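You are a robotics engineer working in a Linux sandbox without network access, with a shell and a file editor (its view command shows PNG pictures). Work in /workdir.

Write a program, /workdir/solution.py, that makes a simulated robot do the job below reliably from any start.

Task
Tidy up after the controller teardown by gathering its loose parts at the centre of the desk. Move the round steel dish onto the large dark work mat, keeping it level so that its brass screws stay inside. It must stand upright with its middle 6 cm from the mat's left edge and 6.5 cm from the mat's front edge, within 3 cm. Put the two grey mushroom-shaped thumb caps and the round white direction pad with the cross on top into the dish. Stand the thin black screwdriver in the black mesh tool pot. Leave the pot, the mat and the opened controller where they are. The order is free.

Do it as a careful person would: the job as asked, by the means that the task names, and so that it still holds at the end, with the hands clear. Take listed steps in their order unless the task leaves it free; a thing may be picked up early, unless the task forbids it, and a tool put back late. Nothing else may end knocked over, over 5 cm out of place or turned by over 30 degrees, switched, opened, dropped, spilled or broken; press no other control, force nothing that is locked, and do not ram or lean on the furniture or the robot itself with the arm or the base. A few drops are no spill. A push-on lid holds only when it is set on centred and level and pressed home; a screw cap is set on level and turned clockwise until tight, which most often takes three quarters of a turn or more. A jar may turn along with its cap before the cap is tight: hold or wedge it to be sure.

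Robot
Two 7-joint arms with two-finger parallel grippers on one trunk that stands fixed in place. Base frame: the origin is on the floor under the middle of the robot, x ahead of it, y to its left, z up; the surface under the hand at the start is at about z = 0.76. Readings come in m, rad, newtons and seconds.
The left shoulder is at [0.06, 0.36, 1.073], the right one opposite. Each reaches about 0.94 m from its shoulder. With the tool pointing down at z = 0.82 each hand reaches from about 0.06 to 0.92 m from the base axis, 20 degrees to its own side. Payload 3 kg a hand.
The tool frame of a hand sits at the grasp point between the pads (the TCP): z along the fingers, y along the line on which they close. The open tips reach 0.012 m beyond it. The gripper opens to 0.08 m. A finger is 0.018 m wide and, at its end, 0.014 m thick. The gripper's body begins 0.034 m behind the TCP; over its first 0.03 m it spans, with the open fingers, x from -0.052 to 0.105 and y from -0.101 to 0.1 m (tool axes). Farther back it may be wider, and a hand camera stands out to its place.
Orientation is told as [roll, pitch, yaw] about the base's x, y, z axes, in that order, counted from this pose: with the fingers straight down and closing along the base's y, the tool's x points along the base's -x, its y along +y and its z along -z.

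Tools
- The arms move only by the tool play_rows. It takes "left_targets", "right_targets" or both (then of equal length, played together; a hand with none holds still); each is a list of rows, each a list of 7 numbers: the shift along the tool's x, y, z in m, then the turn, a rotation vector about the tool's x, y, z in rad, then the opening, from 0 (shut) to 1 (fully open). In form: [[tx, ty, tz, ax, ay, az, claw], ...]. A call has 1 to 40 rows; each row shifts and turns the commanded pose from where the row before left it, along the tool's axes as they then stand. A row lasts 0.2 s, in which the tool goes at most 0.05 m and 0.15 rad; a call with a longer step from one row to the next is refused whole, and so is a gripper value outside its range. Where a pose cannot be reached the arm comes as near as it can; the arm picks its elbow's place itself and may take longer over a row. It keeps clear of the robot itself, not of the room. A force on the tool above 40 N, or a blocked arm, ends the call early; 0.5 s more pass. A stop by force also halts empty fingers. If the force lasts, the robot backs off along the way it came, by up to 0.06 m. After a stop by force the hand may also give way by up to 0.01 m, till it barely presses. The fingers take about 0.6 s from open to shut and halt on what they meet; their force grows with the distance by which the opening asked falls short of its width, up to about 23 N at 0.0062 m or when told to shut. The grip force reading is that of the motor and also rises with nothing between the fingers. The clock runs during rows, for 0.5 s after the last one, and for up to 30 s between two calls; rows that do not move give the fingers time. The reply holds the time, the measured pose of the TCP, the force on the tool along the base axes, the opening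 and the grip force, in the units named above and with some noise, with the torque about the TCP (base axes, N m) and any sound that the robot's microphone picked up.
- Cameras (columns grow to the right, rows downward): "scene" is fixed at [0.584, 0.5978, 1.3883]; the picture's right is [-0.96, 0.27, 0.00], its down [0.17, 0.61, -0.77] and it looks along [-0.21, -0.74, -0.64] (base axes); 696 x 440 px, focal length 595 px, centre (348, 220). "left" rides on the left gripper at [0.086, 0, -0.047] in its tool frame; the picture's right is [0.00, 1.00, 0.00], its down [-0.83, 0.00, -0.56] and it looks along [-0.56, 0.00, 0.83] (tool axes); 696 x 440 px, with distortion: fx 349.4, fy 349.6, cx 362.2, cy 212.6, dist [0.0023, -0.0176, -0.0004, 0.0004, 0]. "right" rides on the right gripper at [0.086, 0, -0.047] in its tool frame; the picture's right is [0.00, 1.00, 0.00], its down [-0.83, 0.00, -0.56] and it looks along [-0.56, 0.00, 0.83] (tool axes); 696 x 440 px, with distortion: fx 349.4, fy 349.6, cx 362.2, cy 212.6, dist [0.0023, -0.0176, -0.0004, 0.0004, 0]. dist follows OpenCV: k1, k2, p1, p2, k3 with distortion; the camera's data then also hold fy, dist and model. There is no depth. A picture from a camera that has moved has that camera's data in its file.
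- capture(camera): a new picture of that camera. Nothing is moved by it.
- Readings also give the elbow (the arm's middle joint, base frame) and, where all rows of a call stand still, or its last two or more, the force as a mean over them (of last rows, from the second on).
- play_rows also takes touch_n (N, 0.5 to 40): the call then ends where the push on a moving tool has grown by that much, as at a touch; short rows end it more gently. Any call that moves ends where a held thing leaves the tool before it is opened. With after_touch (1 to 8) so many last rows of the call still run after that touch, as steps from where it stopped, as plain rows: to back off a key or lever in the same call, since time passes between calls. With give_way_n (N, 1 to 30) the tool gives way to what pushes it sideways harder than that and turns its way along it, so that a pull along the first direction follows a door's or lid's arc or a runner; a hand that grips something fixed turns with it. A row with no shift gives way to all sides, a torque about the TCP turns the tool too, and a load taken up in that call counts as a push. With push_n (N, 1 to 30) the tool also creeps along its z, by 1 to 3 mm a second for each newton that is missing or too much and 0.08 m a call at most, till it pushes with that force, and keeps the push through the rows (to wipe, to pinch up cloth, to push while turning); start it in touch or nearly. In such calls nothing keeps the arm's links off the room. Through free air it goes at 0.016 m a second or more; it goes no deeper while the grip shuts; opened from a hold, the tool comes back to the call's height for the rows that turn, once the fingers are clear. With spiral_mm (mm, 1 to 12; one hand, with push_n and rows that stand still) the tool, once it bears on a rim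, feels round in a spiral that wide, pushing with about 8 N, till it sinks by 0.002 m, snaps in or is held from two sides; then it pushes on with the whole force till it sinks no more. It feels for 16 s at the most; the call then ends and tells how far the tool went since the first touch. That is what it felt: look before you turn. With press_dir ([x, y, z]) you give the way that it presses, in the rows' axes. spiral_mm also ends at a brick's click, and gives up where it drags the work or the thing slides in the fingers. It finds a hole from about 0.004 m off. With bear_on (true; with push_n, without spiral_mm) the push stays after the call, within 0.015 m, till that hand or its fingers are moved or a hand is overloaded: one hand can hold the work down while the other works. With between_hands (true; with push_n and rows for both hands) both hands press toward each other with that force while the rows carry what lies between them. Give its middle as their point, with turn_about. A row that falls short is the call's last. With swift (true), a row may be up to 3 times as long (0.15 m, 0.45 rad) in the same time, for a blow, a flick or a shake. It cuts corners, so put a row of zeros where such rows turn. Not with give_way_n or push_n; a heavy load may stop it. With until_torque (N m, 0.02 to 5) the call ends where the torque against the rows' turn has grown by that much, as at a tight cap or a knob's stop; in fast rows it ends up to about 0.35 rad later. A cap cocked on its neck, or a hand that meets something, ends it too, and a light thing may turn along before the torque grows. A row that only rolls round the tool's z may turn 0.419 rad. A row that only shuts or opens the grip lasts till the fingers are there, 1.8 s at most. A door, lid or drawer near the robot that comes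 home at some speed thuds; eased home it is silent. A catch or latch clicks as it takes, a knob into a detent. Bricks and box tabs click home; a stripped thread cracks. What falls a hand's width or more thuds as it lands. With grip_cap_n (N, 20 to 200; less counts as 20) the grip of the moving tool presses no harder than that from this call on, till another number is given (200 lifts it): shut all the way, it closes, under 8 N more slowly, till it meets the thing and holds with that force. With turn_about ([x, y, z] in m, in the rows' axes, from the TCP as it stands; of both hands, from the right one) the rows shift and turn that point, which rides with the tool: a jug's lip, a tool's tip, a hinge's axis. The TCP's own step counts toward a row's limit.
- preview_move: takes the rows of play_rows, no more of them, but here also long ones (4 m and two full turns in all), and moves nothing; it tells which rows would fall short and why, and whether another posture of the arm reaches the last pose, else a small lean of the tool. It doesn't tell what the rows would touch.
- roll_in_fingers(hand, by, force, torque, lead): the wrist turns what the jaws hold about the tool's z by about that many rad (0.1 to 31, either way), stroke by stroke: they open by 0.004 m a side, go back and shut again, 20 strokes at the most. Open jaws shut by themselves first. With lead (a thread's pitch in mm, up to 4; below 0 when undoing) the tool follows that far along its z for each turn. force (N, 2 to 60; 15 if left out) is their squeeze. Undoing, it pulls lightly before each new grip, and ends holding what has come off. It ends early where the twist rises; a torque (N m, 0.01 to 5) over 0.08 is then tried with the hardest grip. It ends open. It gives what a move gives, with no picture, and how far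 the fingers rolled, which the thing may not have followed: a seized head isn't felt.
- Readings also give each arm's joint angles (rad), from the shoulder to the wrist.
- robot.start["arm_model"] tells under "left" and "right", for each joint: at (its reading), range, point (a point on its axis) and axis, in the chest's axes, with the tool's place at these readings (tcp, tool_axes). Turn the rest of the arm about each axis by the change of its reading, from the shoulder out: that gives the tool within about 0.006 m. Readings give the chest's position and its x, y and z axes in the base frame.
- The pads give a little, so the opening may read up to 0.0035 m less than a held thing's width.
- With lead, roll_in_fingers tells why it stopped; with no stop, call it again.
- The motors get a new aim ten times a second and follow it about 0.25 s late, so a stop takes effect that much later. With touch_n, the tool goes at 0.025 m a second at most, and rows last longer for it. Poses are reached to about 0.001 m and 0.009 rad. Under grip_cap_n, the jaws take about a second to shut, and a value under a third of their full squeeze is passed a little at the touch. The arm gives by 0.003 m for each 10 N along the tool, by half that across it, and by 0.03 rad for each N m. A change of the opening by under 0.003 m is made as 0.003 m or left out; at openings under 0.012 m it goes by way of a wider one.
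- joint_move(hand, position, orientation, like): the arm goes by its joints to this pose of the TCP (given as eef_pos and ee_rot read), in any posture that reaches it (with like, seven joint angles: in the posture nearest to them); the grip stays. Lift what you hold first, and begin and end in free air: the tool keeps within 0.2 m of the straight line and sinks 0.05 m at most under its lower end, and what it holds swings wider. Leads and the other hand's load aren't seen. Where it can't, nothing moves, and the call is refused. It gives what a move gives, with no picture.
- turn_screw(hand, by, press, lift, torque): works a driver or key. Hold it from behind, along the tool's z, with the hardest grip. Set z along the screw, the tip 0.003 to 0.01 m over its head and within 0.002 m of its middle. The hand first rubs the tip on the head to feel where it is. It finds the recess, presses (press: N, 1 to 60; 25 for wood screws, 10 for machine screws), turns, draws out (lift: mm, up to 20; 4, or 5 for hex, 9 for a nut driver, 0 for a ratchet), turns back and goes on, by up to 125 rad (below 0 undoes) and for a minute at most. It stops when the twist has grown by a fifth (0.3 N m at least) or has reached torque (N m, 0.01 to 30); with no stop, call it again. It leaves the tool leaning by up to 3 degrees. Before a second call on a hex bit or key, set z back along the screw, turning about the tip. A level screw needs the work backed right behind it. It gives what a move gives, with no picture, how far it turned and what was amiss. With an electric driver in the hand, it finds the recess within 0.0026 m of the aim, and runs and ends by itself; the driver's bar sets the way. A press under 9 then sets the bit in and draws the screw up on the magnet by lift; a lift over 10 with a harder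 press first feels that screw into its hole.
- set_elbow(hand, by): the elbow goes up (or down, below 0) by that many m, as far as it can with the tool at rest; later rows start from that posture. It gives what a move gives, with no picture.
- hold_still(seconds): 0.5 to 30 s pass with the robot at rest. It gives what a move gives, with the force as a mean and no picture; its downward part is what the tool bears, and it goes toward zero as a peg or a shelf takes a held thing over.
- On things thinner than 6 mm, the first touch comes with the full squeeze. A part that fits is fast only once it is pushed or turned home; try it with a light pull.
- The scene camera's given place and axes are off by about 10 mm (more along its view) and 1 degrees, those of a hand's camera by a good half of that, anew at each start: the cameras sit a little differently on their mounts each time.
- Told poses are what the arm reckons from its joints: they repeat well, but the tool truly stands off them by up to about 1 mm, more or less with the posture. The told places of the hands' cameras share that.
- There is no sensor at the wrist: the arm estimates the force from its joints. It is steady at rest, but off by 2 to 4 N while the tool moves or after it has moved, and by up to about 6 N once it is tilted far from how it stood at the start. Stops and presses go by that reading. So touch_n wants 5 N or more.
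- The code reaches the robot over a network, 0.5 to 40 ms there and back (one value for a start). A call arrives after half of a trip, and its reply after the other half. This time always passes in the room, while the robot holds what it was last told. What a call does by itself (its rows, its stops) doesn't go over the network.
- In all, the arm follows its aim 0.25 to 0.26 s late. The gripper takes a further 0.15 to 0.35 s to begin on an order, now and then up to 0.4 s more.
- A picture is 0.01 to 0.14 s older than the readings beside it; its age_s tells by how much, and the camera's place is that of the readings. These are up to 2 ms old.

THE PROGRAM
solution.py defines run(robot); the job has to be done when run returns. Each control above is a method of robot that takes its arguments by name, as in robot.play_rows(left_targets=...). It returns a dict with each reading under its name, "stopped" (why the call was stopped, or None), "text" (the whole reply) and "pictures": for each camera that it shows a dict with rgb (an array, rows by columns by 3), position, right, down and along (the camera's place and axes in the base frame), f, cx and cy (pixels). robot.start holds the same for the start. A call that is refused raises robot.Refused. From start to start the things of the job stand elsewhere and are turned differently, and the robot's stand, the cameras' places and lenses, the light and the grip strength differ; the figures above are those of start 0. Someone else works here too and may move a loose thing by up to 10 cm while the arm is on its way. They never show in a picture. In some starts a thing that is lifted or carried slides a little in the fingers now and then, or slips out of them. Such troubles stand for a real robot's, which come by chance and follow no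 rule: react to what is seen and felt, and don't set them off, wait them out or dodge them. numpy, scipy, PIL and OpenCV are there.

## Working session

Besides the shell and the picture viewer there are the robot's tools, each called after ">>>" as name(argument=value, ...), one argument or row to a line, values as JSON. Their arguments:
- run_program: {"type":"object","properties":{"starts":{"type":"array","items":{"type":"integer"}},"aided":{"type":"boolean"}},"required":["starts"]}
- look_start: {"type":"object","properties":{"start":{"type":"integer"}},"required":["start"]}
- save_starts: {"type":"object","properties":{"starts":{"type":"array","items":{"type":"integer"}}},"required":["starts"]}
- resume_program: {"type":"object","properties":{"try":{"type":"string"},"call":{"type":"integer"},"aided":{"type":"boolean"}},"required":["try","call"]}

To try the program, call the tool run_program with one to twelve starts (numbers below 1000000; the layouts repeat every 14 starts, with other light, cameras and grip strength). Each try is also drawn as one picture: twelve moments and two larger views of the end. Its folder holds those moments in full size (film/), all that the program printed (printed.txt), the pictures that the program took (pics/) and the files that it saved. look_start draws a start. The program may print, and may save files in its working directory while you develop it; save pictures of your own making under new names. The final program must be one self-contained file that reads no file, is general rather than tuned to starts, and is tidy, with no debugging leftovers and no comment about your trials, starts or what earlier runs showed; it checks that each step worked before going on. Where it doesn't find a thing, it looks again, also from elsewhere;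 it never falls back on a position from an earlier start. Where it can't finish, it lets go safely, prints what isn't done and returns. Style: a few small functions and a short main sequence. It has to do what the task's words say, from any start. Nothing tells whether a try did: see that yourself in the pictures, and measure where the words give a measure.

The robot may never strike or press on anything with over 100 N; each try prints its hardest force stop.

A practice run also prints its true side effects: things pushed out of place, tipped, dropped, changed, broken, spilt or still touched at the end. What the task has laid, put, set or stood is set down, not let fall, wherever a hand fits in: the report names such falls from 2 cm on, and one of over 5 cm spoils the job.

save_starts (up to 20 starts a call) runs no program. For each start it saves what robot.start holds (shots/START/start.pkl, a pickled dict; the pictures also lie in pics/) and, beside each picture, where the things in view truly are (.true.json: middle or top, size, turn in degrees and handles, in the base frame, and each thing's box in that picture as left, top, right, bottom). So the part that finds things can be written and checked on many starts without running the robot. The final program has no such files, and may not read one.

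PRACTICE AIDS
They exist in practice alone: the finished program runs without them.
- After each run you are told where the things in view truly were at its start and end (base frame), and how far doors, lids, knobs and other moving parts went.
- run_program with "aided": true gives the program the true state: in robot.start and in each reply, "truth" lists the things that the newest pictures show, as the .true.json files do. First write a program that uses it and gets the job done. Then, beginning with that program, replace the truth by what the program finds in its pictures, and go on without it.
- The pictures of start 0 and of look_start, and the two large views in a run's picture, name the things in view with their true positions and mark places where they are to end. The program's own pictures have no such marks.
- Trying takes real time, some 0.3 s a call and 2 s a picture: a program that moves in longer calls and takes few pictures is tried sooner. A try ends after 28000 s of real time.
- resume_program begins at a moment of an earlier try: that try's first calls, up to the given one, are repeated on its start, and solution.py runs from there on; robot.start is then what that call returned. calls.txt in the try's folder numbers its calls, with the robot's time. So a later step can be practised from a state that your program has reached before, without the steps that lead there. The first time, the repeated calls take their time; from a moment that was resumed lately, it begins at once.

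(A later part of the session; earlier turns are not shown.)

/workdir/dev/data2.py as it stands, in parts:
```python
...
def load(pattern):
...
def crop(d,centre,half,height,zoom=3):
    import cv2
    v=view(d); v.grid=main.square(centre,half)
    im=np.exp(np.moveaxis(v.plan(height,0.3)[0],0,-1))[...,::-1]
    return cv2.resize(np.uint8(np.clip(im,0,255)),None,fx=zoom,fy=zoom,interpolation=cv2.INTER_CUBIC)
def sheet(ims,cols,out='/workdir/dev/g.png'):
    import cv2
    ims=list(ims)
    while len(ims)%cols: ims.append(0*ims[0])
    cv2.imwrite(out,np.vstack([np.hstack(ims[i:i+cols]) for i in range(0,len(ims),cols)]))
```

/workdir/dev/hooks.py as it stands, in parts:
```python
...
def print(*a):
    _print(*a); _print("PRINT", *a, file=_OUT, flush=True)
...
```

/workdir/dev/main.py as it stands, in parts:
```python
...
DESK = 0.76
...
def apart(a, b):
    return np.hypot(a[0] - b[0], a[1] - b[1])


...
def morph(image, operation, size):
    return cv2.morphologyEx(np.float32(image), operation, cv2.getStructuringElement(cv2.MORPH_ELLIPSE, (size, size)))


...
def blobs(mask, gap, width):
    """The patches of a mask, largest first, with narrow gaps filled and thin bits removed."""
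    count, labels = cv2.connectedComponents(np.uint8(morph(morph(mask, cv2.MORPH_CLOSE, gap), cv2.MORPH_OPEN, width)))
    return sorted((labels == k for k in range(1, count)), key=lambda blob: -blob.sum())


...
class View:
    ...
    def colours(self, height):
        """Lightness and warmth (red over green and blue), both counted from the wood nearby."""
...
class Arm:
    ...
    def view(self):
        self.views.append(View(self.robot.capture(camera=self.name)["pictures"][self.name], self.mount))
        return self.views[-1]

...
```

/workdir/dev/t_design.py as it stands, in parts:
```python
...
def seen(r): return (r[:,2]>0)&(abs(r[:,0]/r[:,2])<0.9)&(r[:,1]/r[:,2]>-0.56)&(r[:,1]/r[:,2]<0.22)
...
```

>>> run_program(
  starts=[46,47,48,49,50,55],
  aided=true,
)

```text
start 46: the program ran to its end; ended at 334 s after 203 calls; force stops 0; side effects: none; picture: runs/018_start46/film.png
truly, at the start (base frame, m): screw dish middle [0.541, 0.178, 0.772], turned -95.0 degrees; black work mat top [0.643, 0.04, 0.763], turned -90.0 degrees; black precision screwdriver middle [0.647, -0.137, 0.769], turned 161.0 degrees; tool pot middle [0.38, -0.452, 0.809], turned -85.0 degrees; white direction pad middle [0.408, 0.25, 0.764], turned 34.0 degrees; used thumb cap middle [0.551, 0.058, 0.77], turned 34.0 degrees; used thumb cap middle [0.363, -0.133, 0.77], turned 134.0 degrees; right motor lead middle [0.701, -0.096, 0.792]; foam swab middle [0.662, -0.275, 0.763], turned -8.0 degrees; red battery lead middle [0.714, -0.088, 0.794]; right trigger middle [0.763, -0.127, 0.8], turned to -0.0 degrees (shut 0.0, open 18.0); repair card middle [0.61, 0.38, 0.76], turned -86.0 degrees; grey-faced rumble motor middle [0.689, -0.082, 0.772],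 turned -86.0 degrees; green thumbstick board middle [0.64, -0.395, 0.772], turned -85.0 degrees; white cell pack middle [0.721, 0.302, 0.765], turned -87.0 degrees; silicone heat mat middle [0.638, -0.388, 0.761], turned -88.0 degrees
truly, at the end (base frame, m): screw dish middle [0.643, 0.039, 0.775], turned -93.0 degrees; black work mat top [0.643, 0.04, 0.763], turned -90.0 degrees; black precision screwdriver middle [0.375, -0.475, 0.829], turned -55.0 degrees; tool pot middle [0.38, -0.452, 0.809], turned -85.0 degrees; white direction pad middle [0.66, 0.056, 0.783], turned 53.0 degrees; used thumb cap middle [0.651, 0.026, 0.787], turned -17.0 degrees; used thumb cap middle [0.623, 0.039, 0.787], turned -170.0 degrees; repair card middle [0.61, 0.38, 0.76], turned -86.0 degrees; green thumbstick board middle [0.64, -0.395, 0.772], turned -85.0 degrees; silicone heat mat middle [0.638, -0.388, 0.761], turned -88.0 degrees; soldering iron cord middle [0.621, -0.518, 0.766]; soldering iron middle [0.655, -0.58, 0.798], turned 90.0 degrees
truly, parts that move: right trigger turns from 0 (shut) to 18 (open) degrees: -0 at the start, -0 to -0 on the way, -0 at the end; parts scale tare button slides from 0 (shut) to 2 (open) mm: -0 at the start, -0 to -0 on the way, -0 at the end; soldering station switch slides from 0 (shut) to 10 (open) mm: 0 at the start, 0 to 0 on the way, 0 at the end; soldering temperature dial turns from 0 (shut) to 250 (open) degrees: 130 at the start, 130 to 130 on the way, 130 at the end; inner thumbstick turns from 0 (shut) to 22 (open) degrees: 0 at the start, 0 to 0 on the way, 0 at the end; left trigger turns from 0 (shut) to 18 (open) degrees: -0 at the start, -0 to -0 on the way, -0 at the end; right bumper button slides from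 0 (shut) to 1 (open) mm: -0 at the start, -0 to -0 on the way, -0 at the end; right paddle microswitch button slides from 0 (shut) to 1 (open) mm: -0 at the start, -0 to -0 on the way, -0 at the end
Trouble in putting the parts in the dish: the fingers missed the part
Trouble in putting the parts in the dish: injected: the held thing left the tool
Trouble in standing the screwdriver in the pot: injected: the held thing left the tool
Trouble in moving the dish onto the mat: injected: the held thing left the tool

start 47: the program ran to its end; ended at 321 s after 190 calls; force stops 0; side effects: none; picture: runs/018_start47/film.png
truly, at the start (base frame, m): screw dish middle [0.54, 0.341, 0.772], turned -44.0 degrees; black work mat top [0.693, 0.04, 0.763], turned -90.0 degrees; black precision screwdriver middle [0.697, -0.137, 0.769], turned 161.0 degrees; tool pot middle [0.435, -0.306, 0.809], turned -17.0 degrees; white direction pad middle [0.576, -0.065, 0.764], turned 136.0 degrees; used thumb cap middle [0.4, 0.304, 0.77], turned -1.0 degrees; used thumb cap middle [0.45, -0.085, 0.77], turned -129.0 degrees; red battery lead middle [0.764, -0.088, 0.794]; grey-faced rumble motor middle [0.739, -0.082, 0.772], turned -86.0 degrees; pouch battery middle [0.747, -0.055, 0.773], turned -62.0 degrees
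truly, at the end (base frame, m): screw dish middle [0.693, 0.042, 0.775], turned -42.0 degrees; black work mat top [0.693, 0.04, 0.763], turned -90.0 degrees; black precision screwdriver middle [0.44, -0.33, 0.829], turned 135.0 degrees; tool pot middle [0.435, -0.306, 0.809], turned -17.0 degrees; white direction pad middle [0.7, 0.034, 0.781], turned 86.0 degrees; used thumb cap middle [0.709, 0.056, 0.787], turned 36.0 degrees; used thumb cap middle [0.673, 0.041, 0.787], turned -89.0 degrees; repair card middle [0.66, 0.38, 0.76], turned -86.0 degrees; green thumbstick board middle [0.69, -0.395, 0.772], turned -85.0 degrees
truly, parts that move: soldering station switch slides from 0 (shut) to 10 (open) mm: 0 at the start, 0 to 0 on the way, 0 at the end; soldering temperature dial turns from 0 (shut) to 250 (open) degrees: 130 at the start, 130 to 130 on the way, 130 at the end; inner thumbstick turns from 0 (shut) to 22 (open) degrees: 0 at the start, 0 to 0 on the way, 0 at the end; right trigger turns from 0 (shut) to 18 (open) degrees: -0 at the start, -0 to -0 on the way, -0 at the end; parts scale tare button slides from 0 (shut) to 2 (open) mm: -0 at the start, -0 to -0 on the way, -0 at the end; left trigger turns from 0 (shut) to 18 (open) degrees: -0 at the start, -0 to -0 on the way, -0 at the end; outer thumbstick turns from 0 (shut) to 22 (open) degrees: 0 at the start, 0 to 0 on the way, 0 at the end; right bumper button slides from 0 (shut) to 1 (open) mm: -0 at the start, -0 to -0 on the way, -0 at the end
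Trouble in putting the parts in the dish: the fingers missed the part
Trouble in putting the parts in the dish: injected: the held thing left the tool
Trouble in standing the screwdriver in the pot: injected: the held thing left the tool
Trouble in moving the dish onto the mat: injected: the held thing left the tool

start 48: the program ran to its end; ended at 377 s after 230 calls; force stops 0; side effects: none; picture: runs/018_start48/film.png
truly, at the start (base frame, m): screw dish middle [0.59, 0.333, 0.772], turned 88.0 degrees; black work mat top [0.743, 0.04, 0.763], turned -90.0 degrees; black precision screwdriver middle [0.747, -0.137, 0.769], turned 161.0 degrees; tool pot middle [0.612, -0.392, 0.809], turned -155.0 degrees; white direction pad middle [0.461, -0.103, 0.764], turned -129.0 degrees; used thumb cap middle [0.629, 0.102, 0.77], turned 45.0 degrees; used thumb cap middle [0.634, -0.081, 0.77], turned 129.0 degrees; repair card middle [0.71, 0.38, 0.76], turned -86.0 degrees; red battery lead middle [0.814, -0.088, 0.794]; grey-faced rumble motor middle [0.789, -0.082, 0.772], turned -86.0 degrees
truly, at the end (base frame, m): screw dish middle [0.744, 0.04, 0.775], turned 97.0 degrees; black work mat top [0.743, 0.04, 0.763], turned -90.0 degrees; black precision screwdriver middle [0.606, -0.277, 0.766], turned -31.0 degrees; tool pot middle [0.612, -0.393, 0.809], turned -155.0 degrees; white direction pad middle [0.723, 0.042, 0.782], turned -65.0 degrees; used thumb cap middle [0.753, 0.028, 0.787], turned -9.0 degrees; used thumb cap middle [0.586, -0.082, 0.77], turned -52.0 degrees
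truly, parts that move: soldering temperature dial turns from 0 (shut) to 250 (open) degrees: 130 at the start, 130 to 130 on the way, 130 at the end; soldering station switch slides from 0 (shut) to 10 (open) mm: 0 at the start, 0 to 0 on the way, 0 at the end; inner thumbstick turns from 0 (shut) to 22 (open) degrees: 0 at the start, 0 to 0 on the way, 0 at the end; right trigger turns from 0 (shut) to 18 (open) degrees: -0 at the start, -0 to -0 on the way, -0 at the end; parts scale tare button slides from 0 (shut) to 2 (open) mm: -0 at the start, -0 to -0 on the way, -0 at the end; right bumper button slides from 0 (shut) to 1 (open) mm: -0 at the start, -0 to -0 on the way, -0 at the end; right paddle microswitch button slides from 0 (shut) to 1 (open) mm: -0 at the start, -0 to -0 on the way, -0 at the end; right trigger microswitch button slides from 0 (shut) to 1 (open) mm: -0 at the start, -0 to -0 on the way, -0 at the end
Trouble in putting the parts in the dish: injected: the held thing left the tool
Trouble in putting the parts in the dish: it is nowhere to be seen
Trouble in putting the parts in the dish: it is nowhere to be seen
Trouble in putting the parts in the dish: it is nowhere to be seen
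Trouble in putting the parts in the dish: it is nowhere to be seen
Not done: putting the parts in the dish
Trouble in standing the screwdriver in the pot: injected: the held thing left the tool
Trouble in standing the screwdriver in the pot: the right hand has no way to get at it
Trouble in standing the screwdriver in the pot: the right hand has no way to get at it
Trouble in standing the screwdriver in the pot: the right hand has no way to get at it
Trouble in standing the screwdriver in the pot: the right hand has no way to get at it
Not done: standing the screwdriver in the pot
Trouble in moving the dish onto the mat: injected: the held thing left the tool

start 49: the program ran to its end; ended at 323 s after 198 calls; force stops 0; side effects: none; picture: runs/018_start49/film.png
truly, at the start (base frame, m): screw dish middle [0.498, 0.287, 0.772], turned 41.0 degrees; black work mat top [0.643, 0.04, 0.763], turned -90.0 degrees; black precision screwdriver middle [0.647, -0.137, 0.769], turned 161.0 degrees; tool pot middle [0.391, -0.256, 0.809], turned 68.0 degrees; white direction pad middle [0.36, 0.032, 0.764], turned -31.0 degrees; used thumb cap middle [0.544, 0.065, 0.77], turned -151.0 degrees; used thumb cap middle [0.431, -0.041, 0.77], turned 112.0 degrees; right motor lead middle [0.701, -0.096, 0.792]; foam swab middle [0.662, -0.275, 0.763], turned -8.0 degrees; red battery lead middle [0.714, -0.088, 0.794]; right trigger middle [0.763, -0.127, 0.8], turned to -0.0 degrees (shut 0.0, open 18.0); grey-faced rumble motor middle [0.689, -0.082, 0.772], turned -86.0 degrees; green thumbstick board middle [0.64, -0.395, 0.772], turned -85.0 degrees; silicone heat mat middle [0.638, -0.388, 0.761], turned -88.0 degrees; opened game controller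 middle [0.741, -0.071, 0.792], turned -107.0 degrees; pouch battery middle [0.697, -0.055, 0.773], turned -62.0 degrees
truly, at the end (base frame, m): screw dish middle [0.637, 0.038, 0.775], turned 39.0 degrees; black work mat top [0.648, 0.023, 0.763], turned -85.0 degrees; black precision screwdriver middle [0.443, -0.184, 0.766], turned 40.0 degrees; tool pot middle [0.391, -0.257, 0.809], turned 68.0 degrees; white direction pad middle [0.658, 0.048, 0.781], turned 59.0 degrees; used thumb cap middle [0.666, 0.026, 0.787], turned 130.0 degrees; used thumb cap middle [0.623, 0.038, 0.787], turned -162.0 degrees; repair card middle [0.61, 0.38, 0.76], turned -86.0 degrees; green thumbstick board middle [0.64, -0.395, 0.772], turned -85.0 degrees; silicone heat mat middle [0.638, -0.388, 0.761], turned -88.0 degrees; soldering iron cord middle [0.621, -0.518, 0.766]; soldering iron middle [0.655, -0.58, 0.798], turned 90.0 degrees
truly, parts that move: right trigger turns from 0 (shut) to 18 (open) degrees: -0 at the start, -0 to -0 on the way, -0 at the end; parts scale tare button slides from 0 (shut) to 2 (open) mm: -0 at the start, -0 to -0 on the way, -0 at the end; soldering station switch slides from 0 (shut) to 10 (open) mm: 0 at the start, 0 to 0 on the way, 0 at the end; soldering temperature dial turns from 0 (shut) to 250 (open) degrees: 130 at the start, 130 to 130 on the way, 130 at the end; inner thumbstick turns from 0 (shut) to 22 (open) degrees: 0 at the start, 0 to 0 on the way, 0 at the end; left trigger turns from 0 (shut) to 18 (open) degrees: -0 at the start, -0 to -0 on the way, -0 at the end; charge key slides from 0 (shut) to 2 (open) mm: -0 at the start, -0 to -0 on the way, -0 at the end; outer thumbstick turns from 0 (shut) to 22 (open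) degrees: 0 at the start, 0 to 0 on the way, 0 at the end
Trouble in putting the parts in the dish: injected: the held thing left the tool
Trouble in standing the screwdriver in the pot: injected: the held thing left the tool
Trouble in standing the screwdriver in the pot: the right hand has no way to get at it
Trouble in standing the screwdriver in the pot: the right hand has no way to get at it
Trouble in standing the screwdriver in the pot: the right hand has no way to get at it
Trouble in standing the screwdriver in the pot: the right hand has no way to get at it
Not done: standing the screwdriver in the pot
Trouble in moving the dish onto the mat: injected: the held thing left the tool

start 50: the program ran to its end; ended at 281 s after 163 calls; force stops 0; side effects: none; picture: runs/018_start50/film.png
truly, at the start (base frame, m): screw dish middle [0.706, 0.148, 0.772], turned -165.0 degrees; black work mat top [0.693, -0.01, 0.763], turned -90.0 degrees; black precision screwdriver middle [0.697, -0.187, 0.769], turned 161.0 degrees; tool pot middle [0.525, -0.357, 0.809], turned -22.0 degrees; white direction pad middle [0.549, 0.023, 0.764], turned 152.0 degrees; used thumb cap middle [0.36, 0.242, 0.77], turned 92.0 degrees; used thumb cap middle [0.395, -0.159, 0.77], turned -89.0 degrees; right motor lead middle [0.751, -0.146, 0.792]; repair card middle [0.66, 0.33, 0.76], turned -86.0 degrees; red battery lead middle [0.764, -0.138, 0.794]; grey-faced rumble motor middle [0.739, -0.132, 0.772], turned -86.0 degrees; right trigger middle [0.813, -0.177, 0.8], turned to -0.0 degrees (shut 0.0, open 18.0); pouch battery middle [0.747, -0.105, 0.773], turned -62.0 degrees; left motor lead middle [0.771, -0.084, 0.789]; opened game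 controller middle [0.791, -0.122, 0.792], turned -107.0 degrees; white cell pack middle [0.771, 0.252, 0.765], turned -87.0 degrees
truly, at the end (base frame, m): screw dish middle [0.692, -0.011, 0.775], turned -169.0 degrees; black work mat top [0.693, -0.01, 0.763], turned -90.0 degrees; black precision screwdriver middle [0.605, -0.242, 0.766], turned -138.0 degrees; tool pot middle [0.525, -0.358, 0.809], turned -22.0 degrees; white direction pad middle [0.682, -0.02, 0.781], turned -150.0 degrees; used thumb cap middle [0.707, -0.013, 0.787], turned 100.0 degrees; used thumb cap middle [0.685, 0.007, 0.787], turned -112.0 degrees; repair card middle [0.66, 0.33, 0.76], turned -86.0 degrees; green thumbstick board middle [0.69, -0.445, 0.772], turned -85.0 degrees
truly, parts that move: right trigger turns from 0 (shut) to 18 (open) degrees: -0 at the start, -0 to -0 on the way, -0 at the end; parts scale tare button slides from 0 (shut) to 2 (open) mm: -0 at the start, -0 to -0 on the way, -0 at the end; soldering temperature dial turns from 0 (shut) to 250 (open) degrees: 130 at the start, 130 to 130 on the way, 130 at the end; soldering station switch slides from 0 (shut) to 10 (open) mm: 0 at the start, 0 to 0 on the way, 0 at the end; inner thumbstick turns from 0 (shut) to 22 (open) degrees: 0 at the start, 0 to 0 on the way, 0 at the end; charge key slides from 0 (shut) to 2 (open) mm: -0 at the start, -0 to -0 on the way, -0 at the end; right bumper button slides from 0 (shut) to 1 (open) mm: -0 at the start, -0 to -0 on the way, -0 at the end; right paddle microswitch button slides from 0 (shut) to 1 (open) mm: -0 at the start, -0 to -0 on the way, -0 at the end
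Trouble in putting the parts in the dish: injected: the held thing left the tool
Trouble in standing the screwdriver in the pot: injected: the held thing left the tool
Trouble in standing the screwdriver in the pot: the right hand has no way to get at it
Trouble in standing the screwdriver in the pot: the right hand has no way to get at it
Trouble in standing the screwdriver in the pot: the right hand has no way to get at it
Trouble in standing the screwdriver in the pot: the right hand has no way to get at it
Not done: standing the screwdriver in the pot
Trouble in moving the dish onto the mat: injected: the held thing left the tool

start 55: the program ran to its end; ended at 382 s after 222 calls; force stops 0; side effects: thumb cap was dropped, not set down; picture: runs/018_start55/film.png
truly, at the start (base frame, m): screw dish middle [0.673, 0.214, 0.772], turned -79.0 degrees; black work mat top [0.743, -0.01, 0.763], turned -90.0 degrees; black precision screwdriver middle [0.747, -0.187, 0.769], turned 161.0 degrees; tool pot middle [0.546, -0.117, 0.809], turned 55.0 degrees; white direction pad middle [0.515, 0.054, 0.764], turned -107.0 degrees; used thumb cap middle [0.622, 0.0, 0.77], turned 146.0 degrees; used thumb cap middle [0.439, -0.145, 0.77], turned 26.0 degrees; repair card middle [0.71, 0.33, 0.76], turned -86.0 degrees; red battery lead middle [0.814, -0.138, 0.794]; grey-faced rumble motor middle [0.789, -0.132, 0.772], turned -86.0 degrees; pouch battery middle [0.797, -0.105, 0.773], turned -62.0 degrees; silver-faced rumble motor middle [0.811, -0.082, 0.772], turned -94.0 degrees; opened game controller middle [0.841, -0.122, 0.792], turned -107.0 degrees; work mat middle [0.803, -0.103, 0.761], turned -90.0 degrees; right trigger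 middle [0.863, -0.177, 0.8], turned to -0.0 degrees (shut 0.0, open 18.0)
truly, at the end (base frame, m): screw dish middle [0.743, -0.01, 0.775], turned -82.0 degrees; black work mat top [0.743, -0.01, 0.763], turned -90.0 degrees; black precision screwdriver middle [0.558, -0.139, 0.829], turned 134.0 degrees; tool pot middle [0.546, -0.117, 0.809], turned 55.0 degrees; white direction pad middle [0.746, -0.022, 0.781], turned -163.0 degrees; used thumb cap middle [0.723, -0.009, 0.787], turned 142.0 degrees; used thumb cap middle [0.77, -0.007, 0.787], turned 32.0 degrees
truly, parts that move: right trigger turns from 0 (shut) to 18 (open) degrees: -0 at the start, -0 to -0 on the way, -0 at the end; soldering temperature dial turns from 0 (shut) to 250 (open) degrees: 130 at the start, 130 to 130 on the way, 130 at the end; inner thumbstick turns from 0 (shut) to 22 (open) degrees: 0 at the start, 0 to 0 on the way, 0 at the end; parts scale tare button slides from 0 (shut) to 2 (open) mm: -0 at the start, -0 to -0 on the way, -0 at the end; outer thumbstick turns from 0 (shut) to 22 (open) degrees: 0 at the start, 0 to 0 on the way, 0 at the end; right bumper button slides from 0 (shut) to 1 (open) mm: -0 at the start, -0 to -0 on the way, -0 at the end; right paddle microswitch button slides from 0 (shut) to 1 (open) mm: -0 at the start, -0 to -0 on the way, -0 at the end
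Trouble in putting the parts in the dish: the fingers missed the part
Trouble in putting the parts in the dish: it is not where it was seen
Trouble in putting the parts in the dish: injected: the held thing left the tool
Trouble in standing the screwdriver in the pot: injected: the held thing left the tool
Trouble in moving the dish onto the mat: injected: the held thing left the tool
```

```bash
cd /workdir && for s in 48 49 50; do echo == $s; grep -n -A3 "PRINT FAULT stand" runs/018_start$s/out.txt | cut -c1-200; grep -n -B6 "no way" runs/018_start$s/out.txt | head -8 | cut -c1-250; done; echo; grep -n "T mat" runs/018_start49/out.txt | head; grep -n -A12 "PRINT FAULT gather" runs/018_start48/out.txt | cut -c1-200
```

```text
== 48
250:PRINT FAULT stand_driver/close_in/approach/travel [0.6152, -0.3332, 0.9407]
251-154 241.5 r stand_driver/close_in/approach/travel [ 0.615 -0.333  0.941] [  0.  30. -97.] w 0.0 F [-1.  2.  2.] q567 [0.7 0.9 1.1] injected: the held thing left the tool 
252-        T driver [0.606, -0.277, 0.766] yaw -31.0 tilt 90 in tool [-0.04  -0.016  0.179]
253-PRINT Trouble in standing the screwdriver in the pot: injected: the held thing left the tool
269-166 264.9 r stand_driver/pick_driver/seek/look_at/travel [ 0.534 -0.3    1.015] [-0.  6.  0.] w 0.0 F [-0. -1.  2.] q567 [-0.   1.   0.1]  
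270-167 capture 58 stand_driver/pick_driver/seek/look_at
271-      find_driver [array([ 0.608, -0.276, 60.   ])] score [0.68 0.36 0.32 0.3 ] err [2.  1.3]
272-168 267.6 r stand_driver/pick_driver/seek/look_at/travel [ 0.58  -0.276  0.959] [0. 2. 0.] w 0.0 F [-1. -2.  1.] q567 [0.  0.8 0.1]  
273-169 capture 59 stand_driver/pick_driver/seek/look_at
274-      find_driver [array([ 0.608, -0.275, 60.   ])] score [0.75 0.34 0.29 0.26] err [2.3 2.2]
275:PRINT Trouble in standing the screwdriver in the pot: the right hand has no way to get at it
--
== 49
208:PRINT FAULT stand_driver/close_in/approach/travel [0.4129, -0.2005, 0.9403]
209-124 211.7 r stand_driver/close_in/approach/travel [ 0.413 -0.2    0.94 ] [   0.   30. -101.] w 0.0 F [ 1.  2. -2.] q567 [1.1 0.6 1.2] injected: the held thing left the tool 
210-        T driver [0.443, -0.184, 0.766] yaw 40.0 tilt 90 in tool [-0.069  0.026  0.161]
211-PRINT Trouble in standing the screwdriver in the pot: injected: the held thing left the tool
224-134 228.3 r stand_driver/pick_driver/seek/look_at/travel [ 0.443 -0.301  1.016] [ 1. 17.  0.] w 0.0 F [-2.  1. -2.] q567 [0.1 1.2 0.1]  
225-135 capture 42 stand_driver/pick_driver/seek/look_at
226-      find_driver [array([  0.443,  -0.185, 128.   ])] score [0.6  0.28 0.25 0.24] err [ 0.5 -0.6]
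227-136 231.1 r stand_driver/pick_driver/seek/look_at/travel [ 0.469 -0.184  0.958] [-1. 15. -0.] w 0.0 F [-2.  0. -1.] q567 [0.1 1.  0.3]  
228-137 capture 43 stand_driver/pick_driver/seek/look_at
229-      find_driver [array([  0.443,  -0.182, 132.   ])] score [0.7  0.25 0.24 0.22] err [0.2 1.8]
230:PRINT Trouble in standing the screwdriver in the pot: the right hand has no way to get at it
--
== 50
152:PRINT FAULT stand_driver/close_in/approach/travel [0.5303, -0.3387, 0.9403]
153-89 161.3 r stand_driver/close_in/approach/travel [ 0.53 -0.34  0.94] [  0.  30. -94.] w 0.0 F [-3.  0. -1.] q567 [0.7 0.8 1. ] injected: the held thing left the tool 
154-        T driver [0.605, -0.242, 0.766] yaw -138.0 tilt 90 in tool [0.002 0.068 0.203]
155-PRINT Trouble in standing the screwdriver in the pot: injected: the held thing left the tool
171-101 181.0 r stand_driver/pick_driver/seek/look_at/travel [ 0.535 -0.3    1.016] [-0.  6.  0.] w 0.0 F [-1. -1. -1.] q567 [0.  1.  0.1]  
172-102 capture 31 stand_driver/pick_driver/seek/look_at
173-      find_driver [array([  0.603,  -0.24 , 132.   ])] score [0.75 0.46 0.34 0.33] err [-1.9  2. ]
174-103 183.8 r stand_driver/pick_driver/seek/look_at/travel [ 0.584 -0.241  0.959] [ 0.  2. -0.] w 0.0 F [-1. -0. -1.] q567 [0.  0.8 0.2]  
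175-104 capture 32 stand_driver/pick_driver/seek/look_at
176-      find_driver [array([  0.604,  -0.241, 132.   ])] score [0.82 0.33 0.31 0.29] err [-1.2  1. ]
177:PRINT Trouble in standing the screwdriver in the pot: the right hand has no way to get at it
--

98:PRINT FAULT gather_parts/drop_off_part/close_in/approach [0.633, -0.0525, 0.8272]
99-52 90.3 l gather_parts/drop_off_part/close_in/approach [ 0.633 -0.052  0.827] [ -0.   0. -21.] w 0.0 F [-2. -1. -2.] q567 [-0.6  0.9  0.6] injected: the held thing left the tool 
100-        T cap1 [0.586, -0.082, 0.77] yaw -52.0 tilt 98 in tool [ 0.033 -0.044  0.058]
101-PRINT Trouble in putting the parts in the dish: injected: the held thing left the tool
102-53 91.2 l recover/grip [ 0.633 -0.052  0.827] [ -0.   0. -21.] w 0.0 F [-2. -1. -2.] q567 [-0.6  0.9  0.6]  
103-54 92.6 l recover/release/grip [ 0.633 -0.052  0.827] [ -0.   0. -21.] w 0.0119 F [-2. -1. -2.] q567 [-0.6  0.9  0.6]  
104-55 94.3 l recover/release [ 0.633 -0.052  0.898] [ -0.   0. -21.] w 0.0119 F [-3. -1. -2.] q567 [-0.6  1.   0.6]  
105-56 95.2 l recover [ 0.633 -0.052  0.941] [ -0.   0. -21.] w 0.0119 F [-3. -1. -1.] q567 [-0.5  1.1  0.5]  
106-57 99.8 l recover/park/travel [0.378 0.398 1.091] [-0. -0. -0.] w 0.0119 F [-3. -1. -1.] q567 [ 0.2  1.2 -0.3]  
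107-58 102.3 l gather_parts/look_into_dish/seek/look_at/travel [0.577 0.334 0.959] [0. 3. 0.] w 0.0119 F [-3. -1. -1.] q567 [-0.1  0.9  0.1]  
108-59 capture 19 gather_parts/look_into_dish/seek/look_at
109-      find_dish [array([0.591, 0.333])] score [0.68 0.17 0.15 0.15] err [0.5 0.2]
110-      parts_in_dish [array([0.598, 0.313])] score [0.46 0.26 0.22 0.13] err 
```

```bash
cd /workdir && grep -n -A22 "PRINT FAULT move" runs/018_start49/out.txt | cut -c1-200; echo; grep -n -B40 "not where it was" runs/018_start55/out.txt | cut -c1-220
```

```text
282:PRINT FAULT move_dish [0.5397, 0.2364, 0.7967]
283-170 284.0 l move_dish [0.54  0.236 0.797] [-33.   0.  20.] w 0.0 F [0. 0. 1.] q567 [ 1.3  0.2 -0.8] injected: the held thing left the tool 
284-        T dish [0.56, 0.184, 0.772] yaw 45.0 tilt 0 in tool [-0.001 -0.033  0.052]
285-        T pad [0.572, 0.194, 0.779] yaw 39.0 tilt 6 in tool [-0.016 -0.033  0.043]
286-        T cap0 [0.564, 0.17, 0.784] yaw 152.0 tilt 0 in tool [-0.    -0.052  0.049]
287-        T cap1 [0.54, 0.182, 0.784] yaw -168.0 tilt 0 in tool [ 0.018 -0.036  0.039]
288-PRINT Trouble in moving the dish onto the mat: injected: the held thing left the tool
289-171 284.9 l recover/grip [0.54  0.236 0.797] [-33.   0.  20.] w 0.0 F [0. 0. 1.] q567 [ 1.3  0.2 -0.8]  
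290-172 286.0 l recover/release/grip [0.54  0.236 0.797] [-33.   0.  20.] w 0.0119 F [0. 0. 1.] q567 [ 1.3  0.2 -0.8]  
291-173 287.8 l recover/release [0.529 0.264 0.859] [-33.   0.  20.] w 0.0119 F [ 1. -1. -0.] q567 [ 1.2  0.4 -0.6]  
292-174 288.9 l recover [0.529 0.264 0.94 ] [-33.  -0.  20.] w 0.0119 F [ 0. -1. -2.] q567 [ 1.   0.6 -0.4]  
293-175 292.3 l recover/park/travel [0.38 0.4  1.09] [ 0. -0.  0.] w 0.0119 F [-0. -1. -0.] q567 [ 0.3  1.3 -0.4]  
294-176 294.9 l move_dish/look_into_dish/seek/look_at/travel [0.509 0.287 0.96 ] [ 0. 10.  0.] w 0.0119 F [-1. -1.  0.] q567 [0.1 1.  0.1]  
295-177 capture 52 move_dish/look_into_dish/seek/look_at
296-      find_dish [array([0.561, 0.184])] score [0.7  0.21 0.16 0.14] err [0.7 0.5]
297-178 296.9 l move_dish/look_into_dish/seek/look_at/travel [0.554 0.184 0.958] [ 0.  6. -0.] w 0.0119 F [-1. -1.  0.] q567 [-0.2  0.9  0.5]  
298-179 capture 53 move_dish/look_into_dish/seek/look_at
299-      find_dish [array([0.561, 0.184])] score [0.68 0.22 0.19 0.18] err [1.3 0.3]
300-      parts_in_dish [array([0.541, 0.182]), array([0.569, 0.195]), array([0.567, 0.169])] score [0.46 0.45 0.44] err 
301-181 300.3 l move_dish/close_in/approach/travel [0.535 0.252 0.825] [-29.   0.  20.] w 0.0158 F [ 1. -1.  0.] q567 [ 0.7  0.2 -0.3]  
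302-182 capture 54 move_dish/close_in
303-      find_dish [array([0.561, 0.185]), array([0.567, 0.166])] score [0.57 0.18 0.16 0.14] err [0.8 1.4]
304-183 302.9 l move_dish [0.545 0.232 0.784] [-29.  -0.  20.] w 0.0158 F [-1.  0.  0.] q567 [ 0.7  0.  -0.3]  

108-62 107.1 l gather_parts/drop_off_part/release/grip [0.68  0.196 0.791] [ -0.   1. -70.] w 0.0347 F [0. 3. 1.] q567 [-0.4  0.7 -0.7]  
109-        T pad [0.681, 0.195, 0.778] yaw -159.0 tilt 0 in tool [-0.002  0.     0.013]
110-63 108.8 l gather_parts/drop_off_part/release [0.68  0.197 0.86 ] [ -0.   1. -70.] w 0.0347 F [-1. -1. -1.] q567 [-0.4  0.8 -0.7]  
111-64 112.5 l gather_parts/look_into_dish/seek/look_at/travel [0.636 0.215 0.957] [-0. -3.  0.] w 0.0347 F [-2.  1.  0.] q567 [-0.1  0.8  0.3]  
112-65 capture 19 gather_parts/look_into_dish/seek/look_at
113-      find_dish [array([0.673, 0.213])] score [0.65 0.23 0.22 0.22] err [ 0.2 -0.5]
114-      parts_in_dish [array([0.677, 0.193])] score [0.48 0.21 0.14 0.11] err 
115-66 116.6 l gather_parts/pick_part/seek/look_at/travel [ 0.465 -0.145  0.957] [ 0. 15. -0.] w 0.0347 F [-1. -2.  0.] q567 [-0.1  1.2  0.9]  
116-67 capture 20 gather_parts/pick_part/seek/look_at
117-      find_parts [array([ 0.44 , -0.145])] score [] err [array([0.9, 0.5])]
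118-69 120.6 l gather_parts/pick_part/close_in/approach/travel [ 0.42  -0.132  0.839] [ -0. -20. -38.] w 0.0417 F [1. 2. 2.] q567 [-0.9  0.3  1. ]  
119-70 capture 21 gather_parts/pick_part/close_in
120-      find_parts [] score [] err []
121-71 124.6 l gather_parts/pick_part/close_in/seek/look_at/travel [ 0.466 -0.144  0.958] [-0. 15.  0.] w 0.0417 F [-0.  1.  1.] q567 [-0.1  1.2  1. ]  
122-72 capture 22 gather_parts/pick_part/close_in/seek/look_at
123-      find_parts [array([ 0.439, -0.146])] score [] err [array([-0.2, -0.8])]
124-74 128.6 l gather_parts/pick_part/close_in/approach/travel [ 0.421 -0.132  0.838] [  0. -20. -38.] w 0.0417 F [-1.  2.  0.] q567 [-1.   0.3  1. ]  
125-75 capture 23 gather_parts/pick_part/close_in
126-      find_parts [] score [] err []
127-76 132.5 l gather_parts/pick_part/close_in/seek/look_at/travel [ 0.465 -0.145  0.957] [-0. 15.  0.] w 0.0417 F [-1. -0.  0.] q567 [-0.1  1.2  1. ]  
128-77 capture 24 gather_parts/pick_part/close_in/seek/look_at
129-      find_parts [array([ 0.44 , -0.145])] score [] err [array([1.1, 0. ])]
130-79 136.1 l gather_parts/pick_part/close_in/approach/travel [ 0.419 -0.136  0.838] [  0. -20. -23.] w 0.0417 F [ 1.  1. -0.] q567 [-1.   0.4  1.3]  
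131-80 capture 25 gather_parts/pick_part/close_in
132-      find_parts [array([ 0.464, -0.156])] score [] err [array([ 24.8, -10.7])]
133-81 139.7 l gather_parts/pick_part/close_in/seek/look_at/travel [ 0.466 -0.146  0.958] [ 0. 15. -0.] w 0.0417 F [1. 1. 1.] q567 [-0.1  1.2  1. ]  
134-82 capture 26 gather_parts/pick_part/close_in/seek/look_at
135-      find_parts [array([ 0.439, -0.146])] score [] err [array([-0.4, -1. ])]
136-84 143.7 l gather_parts/pick_part/close_in/approach/travel [ 0.421 -0.132  0.837] [  0. -20. -38.] w 0.0417 F [-2.  1.  1.] q567 [-1.   0.3  1. ]  
137-85 capture 27 gather_parts/pick_part/close_in
138-      find_parts [] score [] err []
139-86 147.7 l gather_parts/pick_part/close_in/seek/look_at/travel [ 0.465 -0.145  0.958] [-0. 15. -0.] w 0.0417 F [ 0. -0.  2.] q567 [-0.1  1.2  1. ]  
140-87 capture 28 gather_parts/pick_part/close_in/seek/look_at
141-      find_parts [array([ 0.44 , -0.145])] score [] err [array([ 0.5, -0.3])]
142-89 151.7 l gather_parts/pick_part/close_in/approach/travel [ 0.421 -0.132  0.837] [  0. -20. -38.] w 0.0417 F [-1.  2.  1.] q567 [-0.9  0.3  1. ]  
143-90 capture 29 gather_parts/pick_part/close_in
144-      find_parts [] score [] err []
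145-91 155.6 l gather_parts/pick_part/close_in/seek/look_at/travel [ 0.466 -0.145  0.958] [ 0. 15.  0.] w 0.0417 F [ 0. -0.  2.] q567 [-0.1  1.2  1. ]  
146-92 capture 30 gather_parts/pick_part/close_in/seek/look_at
147-      find_parts [array([ 0.439, -0.145])] score [] err [array([ 0.1, -0.5])]
148:PRINT Trouble in putting the parts in the dish: it is not where it was seen
```

```bash
cd /workdir/dev && cat show.py; python3 - <<'E'
from data2 import *
import cv2
L55=list(load('018_start55')); L48=list(load('018_start48'))
ims=[L55[i]['pic']['rgb'][...,::-1] for i in (21,25)]
idx=[l['i'] for l in L48 if 'pick_part' in l['tag'] and l['i']>19][:8]
for l in L48:
    if l['i'] in idx: print(l['i'],l['tag'],l['pose'].round(2))
E
sed -n 111,135p ../runs/018_start48/out.txt | cut -c1-160; sed -n 304,325p ../runs/018_start49/out.txt | cut -c1-200; grep -n "mat" ../runs/018_start49/out.txt | cut -c1-200
```

```text
import sys, pickle, cv2, numpy as np
run, out, cols, scale = sys.argv[1], sys.argv[2], int(sys.argv[3]), float(sys.argv[4])
L = pickle.load(open(f'runs/{run}/log.pkl', 'rb'))
ims = []
for k in map(int, sys.argv[5:]):
    im = cv2.resize(np.ascontiguousarray(L[k]['pic']['rgb'][..., ::-1]), None, fx=scale, fy=scale, interpolation=cv2.INTER_AREA)
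    cv2.putText(im, f"{k} {L[k]['tag'][-40:]}", (4, 14), 0, 0.45, (0, 255, 255), 1)
    ims.append(im)
while len(ims) % cols: ims.append(0 * ims[0])
cv2.imwrite(out, np.vstack([np.hstack(ims[i:i + cols]) for i in range(0, len(ims), cols)]))
20 gather_parts/pick_part/seek/look_at [ 0.48 -0.1   0.96  0.17 12.72  0.29]
21 gather_parts/pick_part/close_in [  0.46  -0.11   0.84  -0.29   0.17 -34.32]
24 gather_parts/pick_part/seek/look_at [ 0.44  0.3   1.02  0.11 15.99  0.11]
25 gather_parts/pick_part/seek/look_at [ 0.53  0.3   1.02 -0.11  5.5   0.11]
26 gather_parts/pick_part/seek/look_at [ 0.62  0.3   1.01  0.06 -5.39  0.  ]
27 gather_parts/pick_part/seek/look_at [ 0.63  0.    1.01  0.11 -5.61  0.11]
28 gather_parts/pick_part/seek/look_at [ 0.53  0.    1.02 -0.17  5.33  0.  ]
29 gather_parts/pick_part/seek/look_at [ 0.44  0.    1.02 -0.23 16.33 -0.4 ]
60 106.0 l gather_parts/pick_part/seek/look_at/travel [ 0.482 -0.104  0.958] [ 0. 13.  0.] w 0.0119 F [-1. -1.  1.] q567 [-0.2  1.1  1. ]  
61 capture 20 gather_parts/pick_part/seek/look_at
      find_parts [array([ 0.461, -0.104])] score [] err [array([ 0.2, -1. ])]
63 109.2 l gather_parts/pick_part/close_in/approach/travel [ 0.461 -0.105  0.84 ] [ -0.   0. -34.] w 0.0422 F [-2. -1. -1.] q567 [-0.6  0.8  0.6]  
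64 capture 21 gather_parts/pick_part/close_in
      find_parts [array([ 0.463, -0.104])] score [] err [array([ 1.8, -1.5])]
65 112.1 l gather_parts/pick_part [ 0.461 -0.103  0.783] [  0.  -0. -34.] w 0.0422 F [-2. -0. -1.] q567 [-0.7  0.7  0.7]  
66 114.4 l gather_parts/pick_part/take/grip [ 0.461 -0.104  0.783] [  0.  -0. -34.] w 0.0 F [-2. -0. -1.] q567 [-0.7  0.7  0.7]  
67 115.7 l gather_parts/pick_part/grip [ 0.461 -0.104  0.783] [  0.  -0. -34.] w 0.0418 F [-2. -0. -1.] q567 [-0.7  0.7  0.7]  
68 116.7 l gather_parts/pick_part [ 0.461 -0.104  0.774] [ -0.  -0. -34.] w 0.0418 F [-1. -3.  0.] q567 [-0.7  0.7  0.7]  
69 118.4 l gather_parts/pick_part/take/grip [ 0.461 -0.104  0.774] [ -0.  -0. -34.] w 0.0231 F [-1. -3. -1.] q567 [-0.7  0.7  0.7]  
70 122.7 l gather_parts/drop_off_part/close_in/approach [0.614 0.336 0.825] [0. 0. 5.] w 0.0231 F [-3. -1. -1.] q567 [-0.4  0.6  0.4]  
        T pad [0.614, 0.336, 0.815] yaw -89.0 tilt 1 in tool [ 0.   -0.    0.01]
71 capture 22 gather_parts/drop_off_part/close_in
      find_dish [array([0.591, 0.334])] score [0.6 0.1 0.1 0.1] err [1.1 0.6]
72 123.8 l gather_parts/drop_off_part [0.571 0.331 0.821] [ 0. -0.  5.] w 0.0231 F [-2. -1. -1.] q567 [-0.4  0.5  0.5]  
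        T pad [0.571, 0.331, 0.811] yaw -89.0 tilt 0 in tool [0.   0.   0.01]
73 125.7 l gather_parts/drop_off_part [0.57  0.331 0.791] [-0.  0.  5.] w 0.0231 F [-2. -1. -1.] q567 [-0.5  0.4  0.5]  
        T pad [0.57, 0.331, 0.781] yaw -89.0 tilt 0 in tool [-0.    0.    0.01]
74 127.4 l gather_parts/drop_off_part/release/grip [0.57  0.331 0.791] [-0.  0.  5.] w 0.035 F [-2. -1. -1.] q567 [-0.5  0.4  0.5]  
        T pad [0.569, 0.33, 0.78] yaw -88.0 tilt 8 in tool [ 0.001 -0.001  0.011]
75 129.1 l gather_parts/drop_off_part/release [0.57  0.332 0.861] [-0.  0.  5.] w 0.035 F [-1. -0. -1.] q567 [-0.3  0.6  0.4]  
76 131.1 l gather_parts/look_into_dish/seek/look_at/travel [0.575 0.333 0.959] [0. 3. 0.] w 0.035 F [-2. -0.  0.] q567 [-0.1  0.8  0.1]  
77 capture 23 gather_parts/look_into_dish/seek/look_at
      find_dish [array([0.591, 0.332])] score [0.67 0.19 0.15 0.15] err [ 0.7 -0.5]
183 302.9 l move_dish [0.545 0.232 0.784] [-29.  -0.  20.] w 0.0158 F [-1.  0.  0.] q567 [ 0.7  0.  -0.3]  
184 304.5 l move_dish/take/grip [0.545 0.231 0.786] [-29.  -0.  20.] w 0.0026 F [ 0. -3.  4.] q567 [ 0.7  0.  -0.3]  
        T pad [0.573, 0.198, 0.78] yaw 43.0 tilt 6 in tool [-0.015 -0.032  0.025]
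        T cap0 [0.564, 0.173, 0.784] yaw 150.0 tilt 0 in tool [ 0.002 -0.052  0.032]
185 306.6 l move_dish [0.544 0.233 0.796] [-32.   0.  20.] w 0.0023 F [ 0. -0. -2.] q567 [ 0.7  0.  -0.3]  
        T dish [0.559, 0.186, 0.783] yaw 46.0 tilt 1 in tool [ 0.002 -0.034  0.038]
        T pad [0.572, 0.2, 0.79] yaw 44.0 tilt 6 in tool [-0.015 -0.031  0.027]
        T cap0 [0.564, 0.175, 0.795] yaw 150.0 tilt 1 in tool [ 0.001 -0.051  0.034]
        T cap1 [0.54, 0.186, 0.795] yaw -165.0 tilt 1 in tool [ 0.02  -0.035  0.024]
186 309.6 l move_dish [0.628 0.087 0.798] [-33.   0.  20.] w 0.002 F [ 1. -0. -2.] q567 [ 0.6  0.1 -0. ]  
        T dish [0.639, 0.039, 0.784] yaw 41.0 tilt 9 in tool [ 0.006 -0.034  0.038]
        T pad [0.666, 0.05, 0.787] yaw 61.0 tilt 7 in tool [-0.023 -0.035  0.035]
        T cap0 [0.673, 0.028, 0.793] yaw 122.0 tilt 100 in tool [-0.022 -0.057  0.043]
        T cap1 [0.626, 0.039, 0.798] yaw -161.0 tilt 9 in tool [ 0.019 -0.038  0.024]
187 311.9 l move_dish [0.628 0.087 0.792] [-30.  -0.  20.] w 0.0023 F [-4.  2.  9.] q567 [0.6 0.1 0. ]  
        T dish [0.639, 0.038, 0.779] yaw 40.0 tilt 9 in tool [ 0.006 -0.036  0.036]
        T pad [0.665, 0.049, 0.782] yaw 61.0 tilt 7 in tool [-0.022 -0.036  0.033]
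        T cap0 [0.672, 0.028, 0.789] yaw 122.0 tilt 100 in tool [-0.021 -0.059  0.038]
        T cap1 [0.625, 0.039, 0.793] yaw -161.0 tilt 9 in tool [ 0.019 -0.038  0.021]
188 313.9 l move_dish/release/grip [0.627 0.086 0.792] [-30.  -1.  20.] w 0.0142 F [ 0. -1.  0.] q567 [0.6 0.1 0. ]  
        T dish [0.637, 0.038, 0.775] yaw 39.0 tilt 0 in tool [ 0.008 -0.033  0.04 ]
        T pad [0.658, 0.048, 0.781] yaw 59.0 tilt 0 in tool [-0.016 -0.034  0.033]
36:      find_mat [] score [] err 
39:      find_mat [] score [] err 
42:      find_mat [] score [] err 
45:      find_mat [] score [] err 
48:      find_mat [] score [] err 
51:      find_mat [array([0.643, 0.037, 0.415], dtype=float32)] score [] err 
54:      find_mat [array([0.645, 0.039, 0.   ], dtype=float32)] score [] err 
288:PRINT Trouble in moving the dish onto the mat: injected: the held thing left the tool
```

```bash
cd /workdir/dev && python3 - <<'E'
from data2 import *
import cv2
L55=list(load('018_start55')); L48=list(load('018_start48')); L49=list(load('018_start49'))
last=None
for l in L49:
    m=l['truth'].get('mat')
    if m!=last: print(l['i'],l['tag'],m); last=m
print([(l['i'],l['tag'],l['pose'].round(2)) for l in L49[9:12]])
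ims=[L55[21],L55[25],L48[28],L49[9]]
sheet([np.ascontiguousarray(l['pic']['rgb'][...,::-1]) for l in ims],2)
E
```

```text
0 survey {'name': 'black work mat', 'top': [0.643, 0.04, 0.763], 'size': [0.14, 0.124], 'yaw': -90.0}
55 move_dish/look_into_dish/seek/look_at {'name': 'black work mat', 'top': [0.648, 0.023, 0.763], 'size': [0.14, 0.124], 'yaw': -85.0}
[(9, 'seek/look_at', array([ 0.64,  0.03,  0.95, -0.11, -3.9 , -0.11])), (10, 'seek/look_at', array([ 0.44,  0.3 ,  1.02,  0.17, 16.27,  0.  ])), (11, 'seek/look_at', array([0.53, 0.3 , 1.02, 0.11, 5.5 , 0.52]))]
```

View /workdir/dev/g.png

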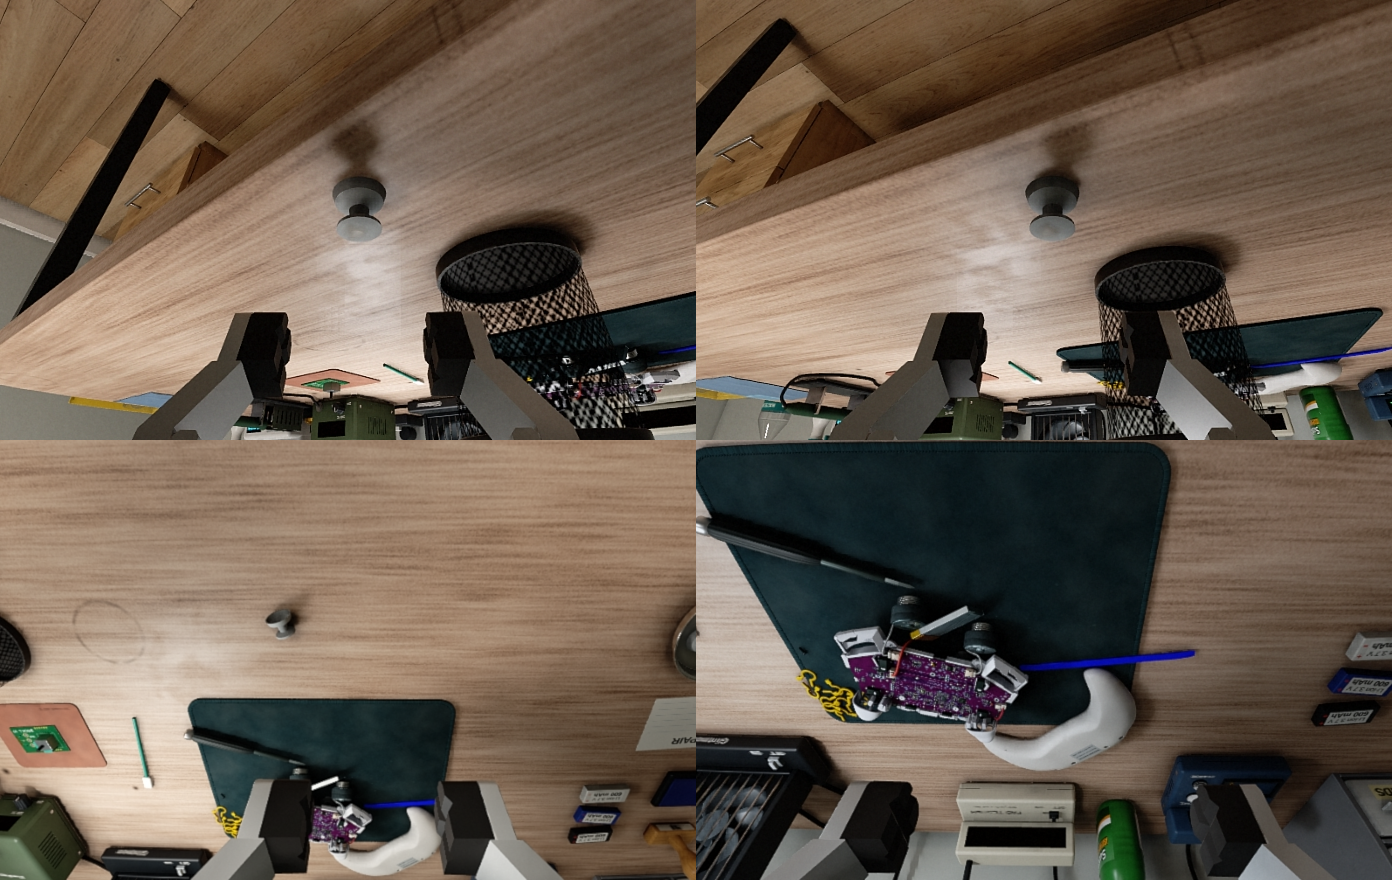

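```bash
cd /workdir && python3 - <<'E'
import glob,re
for f in sorted(glob.glob('runs/0[01]*/out.txt')):
    if f<'runs/009': continue
    ctx='';o=[]
    for line in open(f):
        m=re.match(r'(\d+) ([\d.]+) ([lr]) (\S+) ',line)
        if m: ctx=m[4]
        m=re.match(r'\s+T dish (\[.*?\]) yaw (\S+) tilt (\S+) in tool (.*)',line)
        if m and ctx in('move_dish','move_dish/take/grip'): o.append(f"{m[3]}")
    print(f.split('/')[1][-2:],','.join(o),end=' | ')
E
cd dev; python3 - <<'E'
from data2 import *
from main import *
import cv2
ims=[]
L48=list(load('018_start48')); L55=list(load('018_start55'))
for l,c in [(L48[i],(0.586,-0.082)) for i in (20,27,28,29)]+[(L55[i],(0.439,-0.145)) for i in (21,25)]:
    v=view(l); light,warmth,seen=v.colours(0.002)
    i,j=np.unravel_index(apart(v.grid.T,c).T.argmin(),seen.shape)
    s=np.s_[i-40:i+41,j-40:j+41]
    if seen[s].shape!=(81,81): continue
    mask=seen & (light > -1.2) & (warmth < -0.1) & (warmth > -0.5)
    m2=morph(morph(mask, cv2.MORPH_CLOSE, 7), cv2.MORPH_OPEN, 11)
    col=[crop(l,v.grid[i,j],0.04,0.002)]
    for a in (np.clip(light[s]/3+0.8,0,1),np.clip(warmth[s]+0.7,0,1),mask[s]*.5+m2[s]*.5):
        col.append(cv2.cvtColor(cv2.resize(np.uint8(a*255),None,fx=3,fy=3,interpolation=0),cv2.COLOR_GRAY2BGR))
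    ims.append(np.vstack(col))
    for b in blobs(mask,7,11):
        cells=v.grid[b]
        if apart(cells.mean(0),c)<0.03: print(l['i'],np.round(sorted(cv2.minAreaRect(np.float32(cells))[1]),3), apart(cells.mean(0), v.place) / (v.place[2] - DESK), np.median(np.abs(warmth[morph(b, cv2.MORPH_DILATE, 13) > b] - np.median(warmth[b]))))
sheet(ims,len(ims))
E
```

```text
20 1,1,1 | 21 0,0,1 | 22 2,2,1 | 23 1,1,1 | 24 0,1,1 | 25 1,1,1 | 26 0,1,1 | 27 1,1,1 | 28 0,1,1 | 29 0,1,1 | 30 0,1,0 | 31 1,1,0 | 32 1,4,1 | 33 0,2,1 | 34 0,1,0 | 35 1,1,0 | 36 1,1,0 | 37 0,1,0 | 38 0,1,1 | 39 1,2,1 | 40 1,2,1 | 41 1,1,0 | 42 0,0,1 | 43 0,1,0 | 44 0,1,1 | 45 0,0,1 | 46 1,1,1 | 47 1,0,1,2,1 | 48 0,3,1,0,0 | 49 0,1,0,1,9,9 | 50 2,2,1 | 55 1,3,1,1,1 | 27 [0.015 0.024] 0.35133909068950625 0.1735959
28 [0.017 0.029] 0.5214857368419563 0.1603013
21 [0.022 0.024] 1.476272725124701 0.092107356
21 [0.016 0.026] 1.2172660860311586 0.094652206
25 [0.022 0.024] 1.4884880703855867 0.12867622
25 [0.01 0.01] 1.2417342724851612 0.09219271
```

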